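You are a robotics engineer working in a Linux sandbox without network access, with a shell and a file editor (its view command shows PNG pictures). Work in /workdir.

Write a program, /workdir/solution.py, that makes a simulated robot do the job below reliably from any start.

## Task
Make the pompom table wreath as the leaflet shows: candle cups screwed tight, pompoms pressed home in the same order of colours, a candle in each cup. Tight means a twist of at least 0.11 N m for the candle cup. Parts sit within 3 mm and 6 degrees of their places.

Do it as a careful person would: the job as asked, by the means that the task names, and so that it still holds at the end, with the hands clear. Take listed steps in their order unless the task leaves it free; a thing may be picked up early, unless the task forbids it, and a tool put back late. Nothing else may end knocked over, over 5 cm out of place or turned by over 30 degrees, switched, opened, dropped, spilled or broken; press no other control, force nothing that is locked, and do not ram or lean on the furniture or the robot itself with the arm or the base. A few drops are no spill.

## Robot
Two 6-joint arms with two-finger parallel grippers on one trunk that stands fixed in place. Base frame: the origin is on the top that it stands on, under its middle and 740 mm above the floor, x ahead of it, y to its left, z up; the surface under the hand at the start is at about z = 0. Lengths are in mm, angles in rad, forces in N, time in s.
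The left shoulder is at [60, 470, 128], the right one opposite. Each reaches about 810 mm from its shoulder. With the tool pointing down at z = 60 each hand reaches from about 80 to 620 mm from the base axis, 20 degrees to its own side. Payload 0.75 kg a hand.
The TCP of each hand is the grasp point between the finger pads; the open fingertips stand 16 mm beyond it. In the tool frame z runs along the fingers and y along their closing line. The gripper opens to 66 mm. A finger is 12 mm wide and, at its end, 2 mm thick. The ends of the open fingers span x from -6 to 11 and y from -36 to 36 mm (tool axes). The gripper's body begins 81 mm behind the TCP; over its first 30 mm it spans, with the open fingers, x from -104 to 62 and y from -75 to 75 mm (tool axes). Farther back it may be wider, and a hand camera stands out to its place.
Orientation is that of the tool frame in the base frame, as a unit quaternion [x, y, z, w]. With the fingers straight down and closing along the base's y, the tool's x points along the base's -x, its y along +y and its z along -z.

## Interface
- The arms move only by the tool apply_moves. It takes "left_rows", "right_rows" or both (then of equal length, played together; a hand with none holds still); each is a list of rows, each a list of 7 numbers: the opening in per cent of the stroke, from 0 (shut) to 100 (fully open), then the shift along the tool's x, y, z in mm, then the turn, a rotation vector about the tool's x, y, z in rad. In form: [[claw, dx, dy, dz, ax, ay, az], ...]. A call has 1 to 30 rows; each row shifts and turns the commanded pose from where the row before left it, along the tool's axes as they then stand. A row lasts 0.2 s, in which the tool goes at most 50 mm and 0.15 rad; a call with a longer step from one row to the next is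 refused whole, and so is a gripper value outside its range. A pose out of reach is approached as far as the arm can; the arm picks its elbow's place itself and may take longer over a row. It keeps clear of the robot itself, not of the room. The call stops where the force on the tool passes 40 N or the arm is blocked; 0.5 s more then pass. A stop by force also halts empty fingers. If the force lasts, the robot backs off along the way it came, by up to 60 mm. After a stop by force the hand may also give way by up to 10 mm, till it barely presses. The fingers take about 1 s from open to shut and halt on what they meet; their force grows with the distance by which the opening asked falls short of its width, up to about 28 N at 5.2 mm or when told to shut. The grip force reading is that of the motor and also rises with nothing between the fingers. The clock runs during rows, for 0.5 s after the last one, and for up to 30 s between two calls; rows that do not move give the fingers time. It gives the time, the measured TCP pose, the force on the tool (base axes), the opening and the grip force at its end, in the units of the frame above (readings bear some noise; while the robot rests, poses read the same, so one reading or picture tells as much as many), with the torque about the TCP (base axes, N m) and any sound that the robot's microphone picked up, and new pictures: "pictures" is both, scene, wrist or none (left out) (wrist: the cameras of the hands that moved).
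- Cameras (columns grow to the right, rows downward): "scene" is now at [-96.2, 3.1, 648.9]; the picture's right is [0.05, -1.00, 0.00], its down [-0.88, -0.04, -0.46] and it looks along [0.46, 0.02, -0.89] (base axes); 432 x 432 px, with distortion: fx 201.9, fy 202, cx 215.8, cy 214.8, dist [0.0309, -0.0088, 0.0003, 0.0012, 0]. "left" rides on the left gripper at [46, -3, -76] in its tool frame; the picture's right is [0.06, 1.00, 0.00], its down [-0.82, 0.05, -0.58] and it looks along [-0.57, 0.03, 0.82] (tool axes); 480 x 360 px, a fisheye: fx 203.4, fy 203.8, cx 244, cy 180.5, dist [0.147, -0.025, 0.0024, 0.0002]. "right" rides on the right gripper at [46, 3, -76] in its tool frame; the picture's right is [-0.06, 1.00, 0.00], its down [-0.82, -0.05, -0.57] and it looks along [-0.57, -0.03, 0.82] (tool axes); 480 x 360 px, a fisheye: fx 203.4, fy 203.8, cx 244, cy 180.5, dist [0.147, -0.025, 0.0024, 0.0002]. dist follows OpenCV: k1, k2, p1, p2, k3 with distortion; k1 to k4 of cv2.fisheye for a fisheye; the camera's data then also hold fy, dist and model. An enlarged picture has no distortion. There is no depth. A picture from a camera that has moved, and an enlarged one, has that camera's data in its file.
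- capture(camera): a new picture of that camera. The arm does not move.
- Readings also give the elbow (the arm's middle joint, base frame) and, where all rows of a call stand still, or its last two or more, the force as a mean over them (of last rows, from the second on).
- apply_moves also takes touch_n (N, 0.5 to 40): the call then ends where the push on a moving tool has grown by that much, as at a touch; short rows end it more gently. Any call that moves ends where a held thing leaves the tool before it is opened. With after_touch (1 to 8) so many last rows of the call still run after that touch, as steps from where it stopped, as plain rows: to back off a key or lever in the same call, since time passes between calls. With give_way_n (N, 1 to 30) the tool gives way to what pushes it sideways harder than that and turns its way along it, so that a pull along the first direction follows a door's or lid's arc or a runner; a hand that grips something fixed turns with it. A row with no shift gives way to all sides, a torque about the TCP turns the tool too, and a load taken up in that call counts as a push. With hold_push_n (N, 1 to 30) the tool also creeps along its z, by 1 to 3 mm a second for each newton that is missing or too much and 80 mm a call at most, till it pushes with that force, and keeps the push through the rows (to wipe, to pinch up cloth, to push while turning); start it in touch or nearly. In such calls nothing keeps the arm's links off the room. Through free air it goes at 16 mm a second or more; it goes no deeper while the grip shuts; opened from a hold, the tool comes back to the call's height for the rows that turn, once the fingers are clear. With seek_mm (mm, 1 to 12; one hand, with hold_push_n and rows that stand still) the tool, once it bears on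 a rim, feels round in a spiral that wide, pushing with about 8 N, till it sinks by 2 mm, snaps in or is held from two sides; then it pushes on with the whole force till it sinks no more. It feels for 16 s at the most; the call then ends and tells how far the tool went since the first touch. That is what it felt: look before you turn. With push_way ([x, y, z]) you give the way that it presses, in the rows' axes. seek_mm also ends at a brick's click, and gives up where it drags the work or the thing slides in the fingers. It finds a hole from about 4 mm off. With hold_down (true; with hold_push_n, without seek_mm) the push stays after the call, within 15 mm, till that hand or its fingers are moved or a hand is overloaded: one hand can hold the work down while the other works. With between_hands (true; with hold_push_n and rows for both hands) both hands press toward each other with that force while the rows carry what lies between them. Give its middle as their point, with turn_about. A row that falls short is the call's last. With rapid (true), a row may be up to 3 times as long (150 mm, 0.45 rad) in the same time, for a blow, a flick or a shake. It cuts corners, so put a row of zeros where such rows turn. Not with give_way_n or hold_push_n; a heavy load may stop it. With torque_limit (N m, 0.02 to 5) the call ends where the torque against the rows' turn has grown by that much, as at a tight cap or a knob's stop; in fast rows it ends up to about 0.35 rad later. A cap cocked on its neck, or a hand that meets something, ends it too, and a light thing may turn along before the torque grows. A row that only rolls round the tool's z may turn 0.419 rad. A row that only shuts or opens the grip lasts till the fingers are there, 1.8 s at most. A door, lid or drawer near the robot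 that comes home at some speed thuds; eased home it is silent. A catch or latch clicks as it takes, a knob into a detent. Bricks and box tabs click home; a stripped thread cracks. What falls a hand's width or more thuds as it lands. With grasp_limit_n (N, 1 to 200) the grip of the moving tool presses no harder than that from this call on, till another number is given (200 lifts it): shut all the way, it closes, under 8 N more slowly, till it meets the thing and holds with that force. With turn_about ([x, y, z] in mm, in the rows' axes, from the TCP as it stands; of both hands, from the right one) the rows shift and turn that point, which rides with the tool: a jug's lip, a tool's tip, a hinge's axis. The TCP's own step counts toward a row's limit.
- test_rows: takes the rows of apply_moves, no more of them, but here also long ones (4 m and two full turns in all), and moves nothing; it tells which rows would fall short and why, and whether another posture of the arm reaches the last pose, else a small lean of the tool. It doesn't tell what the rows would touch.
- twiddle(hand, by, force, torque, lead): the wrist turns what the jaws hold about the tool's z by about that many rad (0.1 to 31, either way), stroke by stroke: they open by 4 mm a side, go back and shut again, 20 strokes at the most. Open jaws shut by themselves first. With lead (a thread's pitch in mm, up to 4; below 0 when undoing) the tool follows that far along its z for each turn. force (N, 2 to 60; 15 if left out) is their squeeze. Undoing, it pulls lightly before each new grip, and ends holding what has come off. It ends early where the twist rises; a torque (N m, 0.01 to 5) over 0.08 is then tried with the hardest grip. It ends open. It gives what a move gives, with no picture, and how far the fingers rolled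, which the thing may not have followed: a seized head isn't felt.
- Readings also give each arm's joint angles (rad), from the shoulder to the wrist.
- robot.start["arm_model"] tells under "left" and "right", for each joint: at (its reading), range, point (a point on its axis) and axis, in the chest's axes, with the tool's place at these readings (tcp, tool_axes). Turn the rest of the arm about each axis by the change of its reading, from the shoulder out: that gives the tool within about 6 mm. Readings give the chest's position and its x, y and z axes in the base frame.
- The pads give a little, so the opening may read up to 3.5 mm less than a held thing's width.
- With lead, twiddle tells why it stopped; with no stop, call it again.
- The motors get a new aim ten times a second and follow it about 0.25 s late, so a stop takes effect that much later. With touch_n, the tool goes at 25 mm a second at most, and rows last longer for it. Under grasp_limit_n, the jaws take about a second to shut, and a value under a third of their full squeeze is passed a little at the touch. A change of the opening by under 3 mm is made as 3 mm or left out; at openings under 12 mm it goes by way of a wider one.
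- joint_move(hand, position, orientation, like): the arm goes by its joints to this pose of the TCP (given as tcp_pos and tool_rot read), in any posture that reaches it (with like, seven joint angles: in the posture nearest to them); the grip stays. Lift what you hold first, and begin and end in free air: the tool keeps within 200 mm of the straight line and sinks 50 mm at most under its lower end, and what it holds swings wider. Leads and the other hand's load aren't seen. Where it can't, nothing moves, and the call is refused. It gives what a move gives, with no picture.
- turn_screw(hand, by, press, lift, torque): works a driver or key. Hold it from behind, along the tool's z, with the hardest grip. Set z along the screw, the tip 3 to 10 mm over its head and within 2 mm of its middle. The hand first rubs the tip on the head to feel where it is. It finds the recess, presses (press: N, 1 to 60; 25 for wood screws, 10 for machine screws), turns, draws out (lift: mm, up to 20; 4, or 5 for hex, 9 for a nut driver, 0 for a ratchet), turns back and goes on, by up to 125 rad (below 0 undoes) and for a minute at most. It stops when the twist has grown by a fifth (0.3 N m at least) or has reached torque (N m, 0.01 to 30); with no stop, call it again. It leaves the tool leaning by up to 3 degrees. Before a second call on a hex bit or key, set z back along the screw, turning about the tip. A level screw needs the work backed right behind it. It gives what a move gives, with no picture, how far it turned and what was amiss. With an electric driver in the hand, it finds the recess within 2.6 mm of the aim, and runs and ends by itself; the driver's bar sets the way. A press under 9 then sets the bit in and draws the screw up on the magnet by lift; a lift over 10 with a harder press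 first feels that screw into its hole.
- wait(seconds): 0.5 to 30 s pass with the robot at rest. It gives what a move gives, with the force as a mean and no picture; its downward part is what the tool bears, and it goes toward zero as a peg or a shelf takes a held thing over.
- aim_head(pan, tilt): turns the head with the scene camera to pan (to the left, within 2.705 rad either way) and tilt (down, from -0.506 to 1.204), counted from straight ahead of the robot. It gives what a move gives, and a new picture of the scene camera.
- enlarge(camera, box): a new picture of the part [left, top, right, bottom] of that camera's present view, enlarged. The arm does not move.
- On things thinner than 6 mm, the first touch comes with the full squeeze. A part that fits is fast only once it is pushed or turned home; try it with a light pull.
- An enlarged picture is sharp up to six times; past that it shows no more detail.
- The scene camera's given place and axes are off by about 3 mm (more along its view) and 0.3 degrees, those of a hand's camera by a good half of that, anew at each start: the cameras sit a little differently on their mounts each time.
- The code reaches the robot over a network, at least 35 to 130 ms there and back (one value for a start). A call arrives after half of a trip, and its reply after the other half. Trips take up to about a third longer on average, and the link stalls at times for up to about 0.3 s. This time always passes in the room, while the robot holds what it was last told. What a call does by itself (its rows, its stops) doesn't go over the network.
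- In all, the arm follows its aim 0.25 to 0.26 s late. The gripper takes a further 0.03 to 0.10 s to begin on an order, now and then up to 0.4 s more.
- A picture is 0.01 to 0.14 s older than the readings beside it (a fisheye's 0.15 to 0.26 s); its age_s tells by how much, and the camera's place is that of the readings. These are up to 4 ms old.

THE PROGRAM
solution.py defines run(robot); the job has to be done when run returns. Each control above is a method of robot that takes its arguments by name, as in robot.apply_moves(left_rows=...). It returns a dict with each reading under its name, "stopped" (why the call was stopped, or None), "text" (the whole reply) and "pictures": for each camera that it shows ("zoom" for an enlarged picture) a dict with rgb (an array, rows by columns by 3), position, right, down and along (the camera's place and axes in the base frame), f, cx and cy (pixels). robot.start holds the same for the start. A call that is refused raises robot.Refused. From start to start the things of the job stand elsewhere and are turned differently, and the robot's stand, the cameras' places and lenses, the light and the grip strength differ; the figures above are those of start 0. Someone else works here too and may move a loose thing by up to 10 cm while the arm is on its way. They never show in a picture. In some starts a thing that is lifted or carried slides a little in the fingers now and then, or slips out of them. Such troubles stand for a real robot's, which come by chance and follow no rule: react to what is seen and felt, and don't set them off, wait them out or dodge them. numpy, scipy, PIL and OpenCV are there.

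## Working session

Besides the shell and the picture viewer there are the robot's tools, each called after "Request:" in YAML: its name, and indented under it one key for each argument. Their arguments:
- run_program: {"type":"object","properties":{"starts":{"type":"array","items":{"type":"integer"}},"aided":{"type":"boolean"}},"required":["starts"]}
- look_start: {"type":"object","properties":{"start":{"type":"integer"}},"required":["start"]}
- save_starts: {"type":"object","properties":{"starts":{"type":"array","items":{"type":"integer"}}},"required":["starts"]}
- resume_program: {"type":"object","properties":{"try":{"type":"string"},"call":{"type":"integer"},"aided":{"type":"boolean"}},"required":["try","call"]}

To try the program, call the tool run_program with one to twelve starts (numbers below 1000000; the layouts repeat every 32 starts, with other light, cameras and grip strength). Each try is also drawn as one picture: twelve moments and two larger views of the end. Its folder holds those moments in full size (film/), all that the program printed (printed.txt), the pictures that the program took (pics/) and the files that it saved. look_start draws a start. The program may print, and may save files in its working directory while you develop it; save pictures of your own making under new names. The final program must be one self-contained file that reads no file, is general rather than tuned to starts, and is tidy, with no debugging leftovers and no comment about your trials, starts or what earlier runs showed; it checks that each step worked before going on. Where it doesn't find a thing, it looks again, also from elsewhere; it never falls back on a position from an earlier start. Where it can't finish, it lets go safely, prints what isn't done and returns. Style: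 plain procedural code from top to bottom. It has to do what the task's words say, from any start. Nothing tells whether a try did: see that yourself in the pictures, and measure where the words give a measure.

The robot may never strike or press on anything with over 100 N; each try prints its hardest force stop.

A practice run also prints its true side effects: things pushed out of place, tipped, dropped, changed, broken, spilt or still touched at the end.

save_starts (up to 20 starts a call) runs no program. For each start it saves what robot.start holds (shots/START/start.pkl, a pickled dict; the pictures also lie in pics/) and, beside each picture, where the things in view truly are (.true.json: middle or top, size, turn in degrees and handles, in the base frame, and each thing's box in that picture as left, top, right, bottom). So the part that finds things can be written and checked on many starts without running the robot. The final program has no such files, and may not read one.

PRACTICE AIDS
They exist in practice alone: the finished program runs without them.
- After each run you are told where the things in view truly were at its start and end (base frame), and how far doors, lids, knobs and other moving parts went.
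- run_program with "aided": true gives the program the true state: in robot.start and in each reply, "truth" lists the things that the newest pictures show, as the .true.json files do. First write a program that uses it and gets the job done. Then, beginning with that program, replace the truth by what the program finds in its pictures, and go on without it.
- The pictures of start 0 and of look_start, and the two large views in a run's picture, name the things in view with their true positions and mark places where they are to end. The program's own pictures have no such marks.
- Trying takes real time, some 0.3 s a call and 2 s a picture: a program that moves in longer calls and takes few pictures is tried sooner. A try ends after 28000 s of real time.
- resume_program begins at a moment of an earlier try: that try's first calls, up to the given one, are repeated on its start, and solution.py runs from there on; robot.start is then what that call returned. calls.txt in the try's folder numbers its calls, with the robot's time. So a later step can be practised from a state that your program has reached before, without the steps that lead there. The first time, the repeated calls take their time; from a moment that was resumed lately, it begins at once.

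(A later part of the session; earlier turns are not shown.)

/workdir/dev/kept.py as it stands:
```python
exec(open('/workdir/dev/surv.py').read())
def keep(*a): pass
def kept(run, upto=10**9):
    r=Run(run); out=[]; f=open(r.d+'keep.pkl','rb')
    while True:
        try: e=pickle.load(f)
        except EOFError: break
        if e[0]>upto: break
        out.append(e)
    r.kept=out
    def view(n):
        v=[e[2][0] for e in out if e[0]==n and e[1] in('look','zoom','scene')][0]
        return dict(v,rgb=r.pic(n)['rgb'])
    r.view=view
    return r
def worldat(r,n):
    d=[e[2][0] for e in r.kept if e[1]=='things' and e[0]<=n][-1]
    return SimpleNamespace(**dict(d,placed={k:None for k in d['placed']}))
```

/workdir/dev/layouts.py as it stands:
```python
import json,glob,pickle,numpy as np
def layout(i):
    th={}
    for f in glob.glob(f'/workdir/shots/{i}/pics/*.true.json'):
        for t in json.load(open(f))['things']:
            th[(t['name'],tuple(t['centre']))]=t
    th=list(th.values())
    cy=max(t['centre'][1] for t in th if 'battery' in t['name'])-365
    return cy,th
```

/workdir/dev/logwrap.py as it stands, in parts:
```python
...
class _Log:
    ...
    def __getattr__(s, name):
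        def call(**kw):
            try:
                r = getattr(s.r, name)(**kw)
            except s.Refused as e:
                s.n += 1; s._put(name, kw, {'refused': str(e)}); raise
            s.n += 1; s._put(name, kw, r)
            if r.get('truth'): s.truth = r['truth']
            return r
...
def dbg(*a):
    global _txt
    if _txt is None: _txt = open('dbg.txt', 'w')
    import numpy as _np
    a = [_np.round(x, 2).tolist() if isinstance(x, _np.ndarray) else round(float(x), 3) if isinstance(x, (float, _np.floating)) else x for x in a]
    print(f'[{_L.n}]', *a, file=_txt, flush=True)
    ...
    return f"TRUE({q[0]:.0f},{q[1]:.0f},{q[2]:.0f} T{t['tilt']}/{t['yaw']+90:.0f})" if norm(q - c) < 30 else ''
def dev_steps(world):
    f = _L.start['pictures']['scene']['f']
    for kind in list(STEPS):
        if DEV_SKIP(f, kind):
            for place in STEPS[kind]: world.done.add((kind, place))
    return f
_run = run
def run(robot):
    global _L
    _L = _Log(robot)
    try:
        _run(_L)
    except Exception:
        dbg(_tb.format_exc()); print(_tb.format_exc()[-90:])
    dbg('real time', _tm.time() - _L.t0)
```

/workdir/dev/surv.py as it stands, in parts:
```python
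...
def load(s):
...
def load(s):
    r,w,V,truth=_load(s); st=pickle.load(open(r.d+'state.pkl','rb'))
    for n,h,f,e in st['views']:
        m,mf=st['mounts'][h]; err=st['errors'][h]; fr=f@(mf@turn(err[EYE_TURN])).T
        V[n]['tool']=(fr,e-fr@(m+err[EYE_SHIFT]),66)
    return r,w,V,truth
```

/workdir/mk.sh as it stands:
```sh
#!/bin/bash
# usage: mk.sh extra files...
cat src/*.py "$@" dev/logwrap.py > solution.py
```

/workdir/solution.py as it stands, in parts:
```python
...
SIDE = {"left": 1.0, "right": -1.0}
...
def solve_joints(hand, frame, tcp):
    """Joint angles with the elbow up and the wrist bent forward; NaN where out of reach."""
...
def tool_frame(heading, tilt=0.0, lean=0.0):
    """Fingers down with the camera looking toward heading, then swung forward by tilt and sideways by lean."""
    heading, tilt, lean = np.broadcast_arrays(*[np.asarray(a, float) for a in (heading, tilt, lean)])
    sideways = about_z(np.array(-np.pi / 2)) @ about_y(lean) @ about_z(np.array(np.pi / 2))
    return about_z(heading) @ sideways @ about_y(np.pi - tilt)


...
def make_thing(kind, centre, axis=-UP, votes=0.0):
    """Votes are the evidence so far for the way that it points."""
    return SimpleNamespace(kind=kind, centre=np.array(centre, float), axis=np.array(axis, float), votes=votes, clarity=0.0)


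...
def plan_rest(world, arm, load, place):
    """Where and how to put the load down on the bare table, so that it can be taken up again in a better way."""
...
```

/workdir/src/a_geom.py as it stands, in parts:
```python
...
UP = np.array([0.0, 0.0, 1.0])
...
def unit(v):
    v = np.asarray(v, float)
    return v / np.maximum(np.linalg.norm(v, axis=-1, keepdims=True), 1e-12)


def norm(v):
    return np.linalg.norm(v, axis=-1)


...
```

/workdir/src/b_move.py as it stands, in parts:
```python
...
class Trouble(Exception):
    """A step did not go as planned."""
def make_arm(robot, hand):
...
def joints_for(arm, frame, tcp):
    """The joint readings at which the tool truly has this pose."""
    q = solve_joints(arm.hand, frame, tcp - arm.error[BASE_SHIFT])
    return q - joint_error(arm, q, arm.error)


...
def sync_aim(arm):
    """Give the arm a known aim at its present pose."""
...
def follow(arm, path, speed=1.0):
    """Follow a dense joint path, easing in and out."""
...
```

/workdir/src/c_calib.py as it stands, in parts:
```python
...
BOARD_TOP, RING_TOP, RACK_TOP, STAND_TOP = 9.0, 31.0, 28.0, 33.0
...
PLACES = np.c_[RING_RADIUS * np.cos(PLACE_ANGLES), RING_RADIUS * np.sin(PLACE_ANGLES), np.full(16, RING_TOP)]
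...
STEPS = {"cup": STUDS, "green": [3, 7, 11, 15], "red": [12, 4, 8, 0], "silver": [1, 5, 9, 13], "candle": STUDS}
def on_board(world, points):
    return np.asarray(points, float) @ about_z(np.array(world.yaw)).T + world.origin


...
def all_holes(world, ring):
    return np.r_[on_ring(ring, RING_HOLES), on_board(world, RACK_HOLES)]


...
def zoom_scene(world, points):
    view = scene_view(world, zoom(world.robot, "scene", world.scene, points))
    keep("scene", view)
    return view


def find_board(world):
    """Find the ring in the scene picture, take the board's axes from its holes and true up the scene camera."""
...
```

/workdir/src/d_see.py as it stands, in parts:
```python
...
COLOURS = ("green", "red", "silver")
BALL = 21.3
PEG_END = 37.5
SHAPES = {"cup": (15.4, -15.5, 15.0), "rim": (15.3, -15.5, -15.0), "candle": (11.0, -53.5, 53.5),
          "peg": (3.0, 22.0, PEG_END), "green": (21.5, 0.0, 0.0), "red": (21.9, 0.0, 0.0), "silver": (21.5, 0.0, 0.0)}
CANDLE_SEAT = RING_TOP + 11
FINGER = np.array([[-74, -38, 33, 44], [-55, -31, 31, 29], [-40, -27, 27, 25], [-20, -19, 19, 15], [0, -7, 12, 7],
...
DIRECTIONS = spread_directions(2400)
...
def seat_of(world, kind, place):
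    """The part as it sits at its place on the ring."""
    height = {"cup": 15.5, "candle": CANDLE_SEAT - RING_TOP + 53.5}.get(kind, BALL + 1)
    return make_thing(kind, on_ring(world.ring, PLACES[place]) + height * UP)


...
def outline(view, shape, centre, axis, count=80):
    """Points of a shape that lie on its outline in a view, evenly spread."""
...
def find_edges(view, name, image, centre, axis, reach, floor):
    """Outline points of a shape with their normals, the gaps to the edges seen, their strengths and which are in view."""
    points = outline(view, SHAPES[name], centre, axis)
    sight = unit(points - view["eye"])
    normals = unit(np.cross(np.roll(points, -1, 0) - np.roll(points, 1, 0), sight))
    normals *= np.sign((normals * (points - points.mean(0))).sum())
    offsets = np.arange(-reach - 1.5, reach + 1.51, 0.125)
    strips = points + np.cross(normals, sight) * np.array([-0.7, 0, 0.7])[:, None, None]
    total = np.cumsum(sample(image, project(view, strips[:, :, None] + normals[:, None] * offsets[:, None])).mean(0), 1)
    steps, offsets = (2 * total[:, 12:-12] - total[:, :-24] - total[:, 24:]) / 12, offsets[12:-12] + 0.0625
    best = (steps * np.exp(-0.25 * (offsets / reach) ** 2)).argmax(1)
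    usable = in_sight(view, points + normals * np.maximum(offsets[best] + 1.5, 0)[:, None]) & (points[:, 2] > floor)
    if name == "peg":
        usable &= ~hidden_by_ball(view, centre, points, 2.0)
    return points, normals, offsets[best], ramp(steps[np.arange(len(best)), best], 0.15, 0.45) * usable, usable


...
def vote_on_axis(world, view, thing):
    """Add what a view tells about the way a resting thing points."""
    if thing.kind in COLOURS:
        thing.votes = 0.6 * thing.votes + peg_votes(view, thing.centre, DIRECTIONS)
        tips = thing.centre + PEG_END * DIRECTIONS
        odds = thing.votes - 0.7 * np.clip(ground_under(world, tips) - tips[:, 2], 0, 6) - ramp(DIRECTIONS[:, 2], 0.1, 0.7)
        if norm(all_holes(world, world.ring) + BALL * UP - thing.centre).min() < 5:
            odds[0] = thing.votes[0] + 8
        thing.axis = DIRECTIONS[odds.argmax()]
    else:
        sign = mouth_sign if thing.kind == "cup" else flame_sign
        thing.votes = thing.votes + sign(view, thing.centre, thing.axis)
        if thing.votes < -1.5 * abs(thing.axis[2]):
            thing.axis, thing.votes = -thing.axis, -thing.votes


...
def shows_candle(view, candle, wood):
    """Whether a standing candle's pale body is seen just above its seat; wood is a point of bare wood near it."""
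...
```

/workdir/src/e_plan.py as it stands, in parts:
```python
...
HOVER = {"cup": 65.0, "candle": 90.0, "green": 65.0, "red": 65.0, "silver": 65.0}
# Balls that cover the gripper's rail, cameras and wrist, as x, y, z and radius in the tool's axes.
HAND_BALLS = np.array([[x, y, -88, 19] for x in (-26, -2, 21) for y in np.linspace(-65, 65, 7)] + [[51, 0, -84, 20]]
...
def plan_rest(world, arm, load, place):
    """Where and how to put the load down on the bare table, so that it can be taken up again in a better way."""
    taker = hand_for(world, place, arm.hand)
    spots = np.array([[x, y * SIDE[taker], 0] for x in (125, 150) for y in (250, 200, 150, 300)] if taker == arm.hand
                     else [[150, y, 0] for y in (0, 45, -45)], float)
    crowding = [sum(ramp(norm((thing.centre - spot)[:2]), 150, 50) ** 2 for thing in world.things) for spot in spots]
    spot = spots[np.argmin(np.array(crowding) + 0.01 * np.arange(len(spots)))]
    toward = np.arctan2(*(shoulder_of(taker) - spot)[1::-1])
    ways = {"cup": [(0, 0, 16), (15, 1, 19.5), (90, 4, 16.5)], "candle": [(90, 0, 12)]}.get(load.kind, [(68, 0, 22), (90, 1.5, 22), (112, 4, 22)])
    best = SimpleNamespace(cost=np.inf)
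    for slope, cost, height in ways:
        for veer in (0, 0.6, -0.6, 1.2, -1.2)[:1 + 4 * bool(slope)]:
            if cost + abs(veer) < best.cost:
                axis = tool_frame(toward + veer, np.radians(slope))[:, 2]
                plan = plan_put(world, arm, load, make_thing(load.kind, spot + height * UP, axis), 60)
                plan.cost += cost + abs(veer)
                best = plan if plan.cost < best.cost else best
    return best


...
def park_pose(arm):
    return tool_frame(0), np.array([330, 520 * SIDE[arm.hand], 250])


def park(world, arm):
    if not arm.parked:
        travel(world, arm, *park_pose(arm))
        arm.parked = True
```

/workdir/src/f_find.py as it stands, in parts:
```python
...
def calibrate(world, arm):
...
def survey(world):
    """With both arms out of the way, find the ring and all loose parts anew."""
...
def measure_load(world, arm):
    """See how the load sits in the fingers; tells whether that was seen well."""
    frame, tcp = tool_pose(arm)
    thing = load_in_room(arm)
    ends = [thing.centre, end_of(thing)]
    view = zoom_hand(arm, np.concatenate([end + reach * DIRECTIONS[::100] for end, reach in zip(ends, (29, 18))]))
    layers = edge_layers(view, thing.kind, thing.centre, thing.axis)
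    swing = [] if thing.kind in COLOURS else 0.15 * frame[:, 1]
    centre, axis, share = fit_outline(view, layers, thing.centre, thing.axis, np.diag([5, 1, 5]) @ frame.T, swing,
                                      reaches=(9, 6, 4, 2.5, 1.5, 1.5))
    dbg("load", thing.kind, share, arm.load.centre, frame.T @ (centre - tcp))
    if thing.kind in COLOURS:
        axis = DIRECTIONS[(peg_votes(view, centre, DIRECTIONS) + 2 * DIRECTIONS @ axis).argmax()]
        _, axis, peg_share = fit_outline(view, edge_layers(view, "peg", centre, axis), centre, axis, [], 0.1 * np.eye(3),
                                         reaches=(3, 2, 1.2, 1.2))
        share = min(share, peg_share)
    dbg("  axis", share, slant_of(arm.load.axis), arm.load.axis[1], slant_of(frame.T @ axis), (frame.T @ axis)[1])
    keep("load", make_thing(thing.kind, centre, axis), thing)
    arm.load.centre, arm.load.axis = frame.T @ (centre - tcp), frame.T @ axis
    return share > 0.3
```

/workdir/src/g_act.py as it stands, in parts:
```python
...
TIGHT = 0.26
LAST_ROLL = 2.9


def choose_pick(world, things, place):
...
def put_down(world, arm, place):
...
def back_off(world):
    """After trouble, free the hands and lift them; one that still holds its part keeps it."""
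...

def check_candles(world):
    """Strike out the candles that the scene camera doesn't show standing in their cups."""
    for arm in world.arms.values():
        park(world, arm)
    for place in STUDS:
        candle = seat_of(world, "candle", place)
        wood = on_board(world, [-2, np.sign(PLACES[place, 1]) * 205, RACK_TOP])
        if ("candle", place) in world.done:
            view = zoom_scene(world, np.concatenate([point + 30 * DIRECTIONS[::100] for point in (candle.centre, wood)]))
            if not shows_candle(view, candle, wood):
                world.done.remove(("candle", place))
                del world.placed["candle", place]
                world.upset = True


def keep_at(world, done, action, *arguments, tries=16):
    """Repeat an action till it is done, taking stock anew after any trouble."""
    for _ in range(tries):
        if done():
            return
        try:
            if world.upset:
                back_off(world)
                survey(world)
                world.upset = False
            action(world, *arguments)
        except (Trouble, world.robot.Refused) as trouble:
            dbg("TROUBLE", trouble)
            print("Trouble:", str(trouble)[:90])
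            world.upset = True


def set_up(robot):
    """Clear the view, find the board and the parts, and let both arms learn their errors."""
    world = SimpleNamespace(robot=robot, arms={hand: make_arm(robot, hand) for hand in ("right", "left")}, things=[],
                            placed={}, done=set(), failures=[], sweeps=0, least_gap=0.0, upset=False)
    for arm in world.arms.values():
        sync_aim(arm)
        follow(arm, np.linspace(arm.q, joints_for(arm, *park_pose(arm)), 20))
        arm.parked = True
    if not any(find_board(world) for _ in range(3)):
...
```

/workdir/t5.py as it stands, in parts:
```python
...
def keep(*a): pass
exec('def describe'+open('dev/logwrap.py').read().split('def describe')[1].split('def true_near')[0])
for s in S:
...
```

```bash
cd /workdir; cp -r src src_old2; python3 - <<'EOF'
import re
def sub(f,a,b):
    s=open(f).read(); assert s.count(a)==1,(f,a,s.count(a)); open(f,'w').write(s.replace(a,b))
d='src/d_see.py'
sub(d,'''"green": (21.5, 0.0, 0.0), "red": (21.9, 0.0, 0.0), "silver": (21.5, 0.0, 0.0)}
''','''"green": (21.5, 0.0, 0.0), "red": (21.9, 0.0, 0.0), "silver": (22.2, 0.0, 0.0)}
# From close by, a hand's camera sees the tufts too.
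CLOSE_SHAPES = dict(SHAPES, green=(22.3, 0.0, 0.0), red=(22.4, 0.0, 0.0), silver=(22.3, 0.0, 0.0))
''')
sub(d,'points = outline(view, SHAPES[name], centre, axis)','points = outline(view, (CLOSE_SHAPES if "tool" in view else SHAPES)[name], centre, axis)')
sub(d,'''        if norm(all_holes(world, world.ring) + BALL * UP - thing.centre).min() < 5:
            odds[0] = thing.votes[0] + 8
''','''        if norm(all_holes(world, world.ring) + BALL * UP - thing.centre).min() < 5:
            odds[0] = thing.votes[0] + 8
        elif thing.centre[2] > BOARD_TOP + PEG_END - 2:
            odds[0] += 4
''')
e='src/e_plan.py'
sub(e,'''    ways = {"cup": [(0, 0, 16), (15, 1, 19.5), (90, 4, 16.5)], "candle": [(90, 0, 12)]}.get(load.kind, [(68, 0, 22), (90, 1.5, 22), (112, 4, 22)])
    best = SimpleNamespace(cost=np.inf)
    for slope, cost, height in ways:
        for veer in (0, 0.6, -0.6, 1.2, -1.2)[:1 + 4 * bool(slope)]:
            if cost + abs(veer) < best.cost:
''','''    best = SimpleNamespace(cost=np.inf)
    for slope, cost in REST_SLOPES.get(load.kind, REST_SLOPES["ball"]).items():
        radius, _, length = SHAPES["peg" if load.kind in COLOURS else load.kind]
        reach = length * np.cos(np.radians(slope))
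        height = 0.7 + max(max(reach, 0 if load.kind in COLOURS else -reach) + radius * np.sin(np.radians(slope)),
                           BALL * (load.kind in COLOURS))
        for veer in (0, 0.6, -0.6, 1.2, -1.2, 2.4, -2.4)[:1 + 6 * bool(slope % 180)]:
            if cost + abs(veer) < best.cost:
''')
sub(e,'''# Balls that cover the gripper's''','''# The slopes of its axis, in degrees from straight down, at which a part may be put down, each with its cost.
REST_SLOPES = {"cup": {0: 0, 15: 1, 90: 4, 45: 9, 135: 12, 180: 14}, "candle": {0: 0, 90: 1, 60: 9, 120: 12},
               "ball": {68: 0, 90: 1.5, 45: 3, 112: 4, 20: 6, 0: 9, 150: 12}}
# Balls that cover the gripper's''')
f='src/f_find.py'
sub(f,'''        share = min(share, peg_share)
''','''        share = min(share, peg_share)
        if peg_share < 0.15:
            axis = unit(axis + unit(centre - view["eye"]))
''')
g='src/g_act.py'
s=open(g).read()
s=s[:s.index('def check_candles')]+'''def check_candles(world):
    """Strike out the candles that the scene camera doesn't show standing in their cups."""
    for arm in world.arms.values():
        park(world, arm)
    for place in [place for kind, place in world.placed if kind == "candle"]:
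        candle = seat_of(world, "candle", place)
        wood = on_board(world, [-2, np.sign(PLACES[place, 1]) * 205, RACK_TOP])
        view = zoom_scene(world, np.concatenate([point + 30 * DIRECTIONS[::100] for point in (candle.centre, wood)]))
        if not shows_candle(view, candle, wood):
            dbg("STRUCK", place)
            world.done.discard(("candle", place))
            del world.placed["candle", place]
            world.upset = True


def clear_view(world):
    for arm in world.arms.values():
        sync_aim(arm)
        follow(arm, np.linspace(arm.q, joints_for(arm, *park_pose(arm)), 20))
        arm.parked = True


def get_ready(world):
    """Find the board and the parts, and let both arms learn their errors."""
    clear_view(world)
    for tilt in (None, 1.0, 1.15, 0.85):
        if tilt is not None:
            world.robot.aim_head(pan=0.0, tilt=tilt)
        if find_board(world):
            break
    else:
        raise Trouble("the ring was not found")
    survey(world)
    for arm in world.arms.values():
        calibrate(world, arm)
    world.ready = True


def attempt(world, action, *arguments):
    """Try an action, taking stock anew if the one before ran into trouble; tells whether it went through."""
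    try:
        if world.upset:
            back_off(world)
            if world.ready:
                survey(world)
            world.upset = False
        action(world, *arguments)
        return True
    except (Trouble, world.robot.Refused) as trouble:
        dbg("TROUBLE", trouble)
        world.upset, world.trouble = True, str(trouble)
        return False


def parts_left(world):
    return [(kind, place) for kind, places in STEPS.items() for place in places if (kind, place) not in world.done]


def make_wreath(world):
    """Work through the leaflet's steps in their order, till all are done or one part has had too many tries."""
    effort = {}
    while parts_left(world):
        part = parts_left(world)[0]
        effort[part] = effort.get(part, 0) + (1 if attempt(world, work_on, *part) else 2)
        if not parts_left(world):
            attempt(world, check_candles)
        elif effort[part] > PATIENCE and part not in world.done:
            if dev_give_up(world, part): continue
            return


def clear_hands(world):
    for arm in world.arms.values():
        if arm.load is not None:
            put_down(world, arm, 0)
        park(world, arm)


def run(robot):
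    world = SimpleNamespace(robot=robot, arms={hand: make_arm(robot, hand) for hand in ("right", "left")}, things=[],
                            placed={}, done=set(), failures=[], sweeps=0, least_gap=0.0, ready=False, upset=False, trouble="")
    dbg(dev_steps(world))
    if any(attempt(world, get_ready) for _ in range(3)):
        make_wreath(world)
        any(attempt(world, clear_hands) for _ in range(3))
    if parts_left(world):
        print("Not done:", ", ".join(f"{kind} at place {place}" for kind, place in parts_left(world)))
        print("Last trouble:", world.trouble)
    else:
        print("The wreath is done.")
'''
s=s.replace('LAST_ROLL = 2.9\n','LAST_ROLL = 2.9\nPATIENCE = 24\n')
open(g,'w').write(s)
l='dev/logwrap.py'
sub(l,"            try:\n                r = getattr","            if _tm.time() - s.t0 > DEV_CAP: raise TimeoutError('cap')\n            try:\n                r = getattr")
s=open(l).read()
s=s[:s.index('def dev_steps')]+'''def dev_steps(world):
    global _W, STEPS_TODO
    _W = world
    import os
    key = tuple(round(x) for x in _L.start['right_tcp_pos'] + _L.start['left_tcp_pos'])
    todo = DEV_TODO(_L.start['pictures']['scene']['f'], key)
    if todo:
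        global parts_left
        parts_left = lambda world: [(k, p) for k, p in todo if (k, p) not in world.done]
    return os.getcwd(), key, todo
def dev_give_up(world, part):
    dbg("GIVE UP", part); world.done.add(part); return True
_run = run
def run(robot):
    global _L
    _L = _Log(robot)
    try:
        _run(_L)
    except Exception:
        dbg(_tb.format_exc()); print(_tb.format_exc()[-40:])
    dbg('real time', _tm.time() - _L.t0, len(_W.placed))
    print(len(_W.placed))
'''
open(l,'w').write(s)
EOF
python3 - <<'EOF'
import pickle,sys
sys.path.insert(0,'/workdir/dev')
from layouts import layout
for i in range(32):
    s=pickle.load(open(f'/workdir/shots/{i}/start.pkl','rb')); cy,th=layout(i)
    print(i,s['pictures']['scene']['f'],cy,'lying cups',sum('cup' in t['name'] and t['tilt']>20 for t in th),end=' | ')
    if i%3==2: print()
EOF
```

```text
0 201.9 20.0 lying cups 1 | 1 208.0 20.0 lying cups 0 | 2 219.9 20.0 lying cups 0 | 
3 172.7 -30.0 lying cups 0 | 4 207.5 20.0 lying cups 0 | 5 220.6 20.0 lying cups 0 | 
6 206.2 20.0 lying cups 0 | 7 166.2 20.0 lying cups 0 | 8 181.8 20.0 lying cups 0 | 
9 189.2 20.0 lying cups 0 | 10 182.7 20.0 lying cups 0 | 11 190.8 20.0 lying cups 0 | 
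12 218.6 70.0 lying cups 0 | 13 173.6 -30.0 lying cups 0 | 14 222.1 20.0 lying cups 0 | 
15 182.5 70.0 lying cups 0 | 16 168.9 20.0 lying cups 0 | 17 174.0 20.0 lying cups 1 | 
18 170.0 20.0 lying cups 0 | 19 202.9 20.0 lying cups 0 | 20 218.9 20.0 lying cups 0 | 
21 220.7 20.0 lying cups 0 | 22 180.8 20.0 lying cups 0 | 23 166.8 20.0 lying cups 0 | 
24 163.6 20.0 lying cups 0 | 25 191.9 20.0 lying cups 0 | 26 205.4 20.0 lying cups 0 | 
27 198.2 20.0 lying cups 1 | 28 191.3 20.0 lying cups 0 | 29 174.4 20.0 lying cups 0 | 
30 199.5 20.0 lying cups 0 | 31 172.0 20.0 lying cups 0 | 
```

```bash
cd /workdir; cat > dev/mode_split.py <<'EOF'
DEV_CAP = 1600
def DEV_TODO(f, key):
    if f in (172.7, 218.6, 201.9, 198.2): return None
    k = int(f * 10) % 3; cs = COLOURS[k:] + COLOURS[:k]
    return [(c, STEPS[c][(i + int(f)) % 4]) for i in range(4) for c in cs]
EOF
cat > dev/mode_all.py <<'EOF'
DEV_CAP = 6000
def DEV_TODO(f, key):
    return None
EOF
./mk.sh dev/mode_split.py; python3 -c "import ast;ast.parse(open('solution.py').read())"; python3 t3.py 2 5; cat > t6.py <<'EOF'
exec(open('/workdir/dev/kept.py').read())
import time
r=kept('015_start2',70); w=worldat(r,60); w.least_gap=-2.5; w.things=w.things[:0]
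def mkarm(h): return SimpleNamespace(hand=h,error=np.zeros(24),q=solve_joints(h,tool_frame(0),np.array([330,520*SIDE[h],250.])),parked=True,load=None,width=66,claw=100)
for kind in('green','cup','candle'):
  for place in (3,11):
    o=[]
    for s in (-150,-120,-90,-60,-30,-5,10,18,70,90,120,150,180):
        a=np.radians(s); p=plan_rest(w,mkarm('left'),make_thing(kind,[2.5,0,3] if kind!='candle' else np.array([2,0,3])+6.5*np.array([np.sin(a),0,np.cos(a)]),[np.sin(a),0,np.cos(a)]),place)
        o.append(f"{s}:{p.cost:.0f}"+(f"/T{np.degrees(np.arccos(-p.goal.axis[2])):.0f}h{p.goal.centre[2]:.0f}" if np.isfinite(p.cost) else ''))
    print(kind,place,*o)
EOF
time python3 t6.py
```

```text
2 6s cu0 cu0 cu0 cu0 gr9* gr2 gr0 gr0 gr0 gr0 gr7* gr13* s0 s0 s0 s0 ca0 ca0 ca0 ca0
5 6s cu0 cu0 cu0 cu0 gr4 gr8* gr0 gr0 gr0 gr0 !!red[ 57. 342.  30.] gr8 gr0 s0 s0 s0 s0 ca0 ca0 ca0 ca0
green 3 -150:5/T112h22 -120:3/T90h22 -90:1/T68h22 -60:1/T68h22 -30:1/T68h22 -5:3/T45h29 10:3/T45h29 18:3/T45h29 70:0/T68h22 90:1/T68h22 120:2/T68h22 150:3/T90h22 180:13/T150h22
green 11 -150:12/T150h22 -120:3/T90h22 -90:0/T68h22 -60:0/T68h22 -30:1/T68h22 -5:4/T45h29 10:4/T45h29 18:4/T45h29 70:0/T68h22 90:2/T68h22 120:3/T68h22 150:7/T112h22 180:13/T150h22
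cup 3 -150:13/T135h22 -120:7/T90h16 -90:5/T90h16 -60:3/T15h19 -30:1/T0h16 -5:1/T0h16 10:1/T0h16 18:1/T15h19 70:2/T15h19 90:5/T90h16 120:6/T90h16 150:10/T90h16 180:13/T135h22
cup 11 -150:12/T135h22 -120:7/T90h16 -90:4/T90h16 -60:6/T90h16 -30:1/T0h16 -5:1/T0h16 10:1/T0h16 18:1/T0h16 70:4/T15h19 90:5/T90h16 120:7/T90h16 150:13/T135h22 180:14/T180h16
candle 3 -150:13/T120h37 -120:13/T120h37 -90:5/T90h12 -60:0/T0h54 -30:0/T0h54 -5:0/T0h54 10:0/T0h54 18:0/T0h54 70:9/T60h37 90:5/T90h12 120:10/T60h37 150:13/T120h37 180:14/T120h37
candle 11 -150:13/T120h37 -120:12/T120h37 -90:4/T90h12 -60:1/T0h54 -30:0/T0h54 -5:0/T0h54 10:0/T0h54 18:0/T0h54 70:6/T90h12 90:5/T90h12 120:12/T60h37 150:14/T120h37 180:15/T120h37
real	0m11.965s
user	0m10.916s
sys	0m0.236s
```

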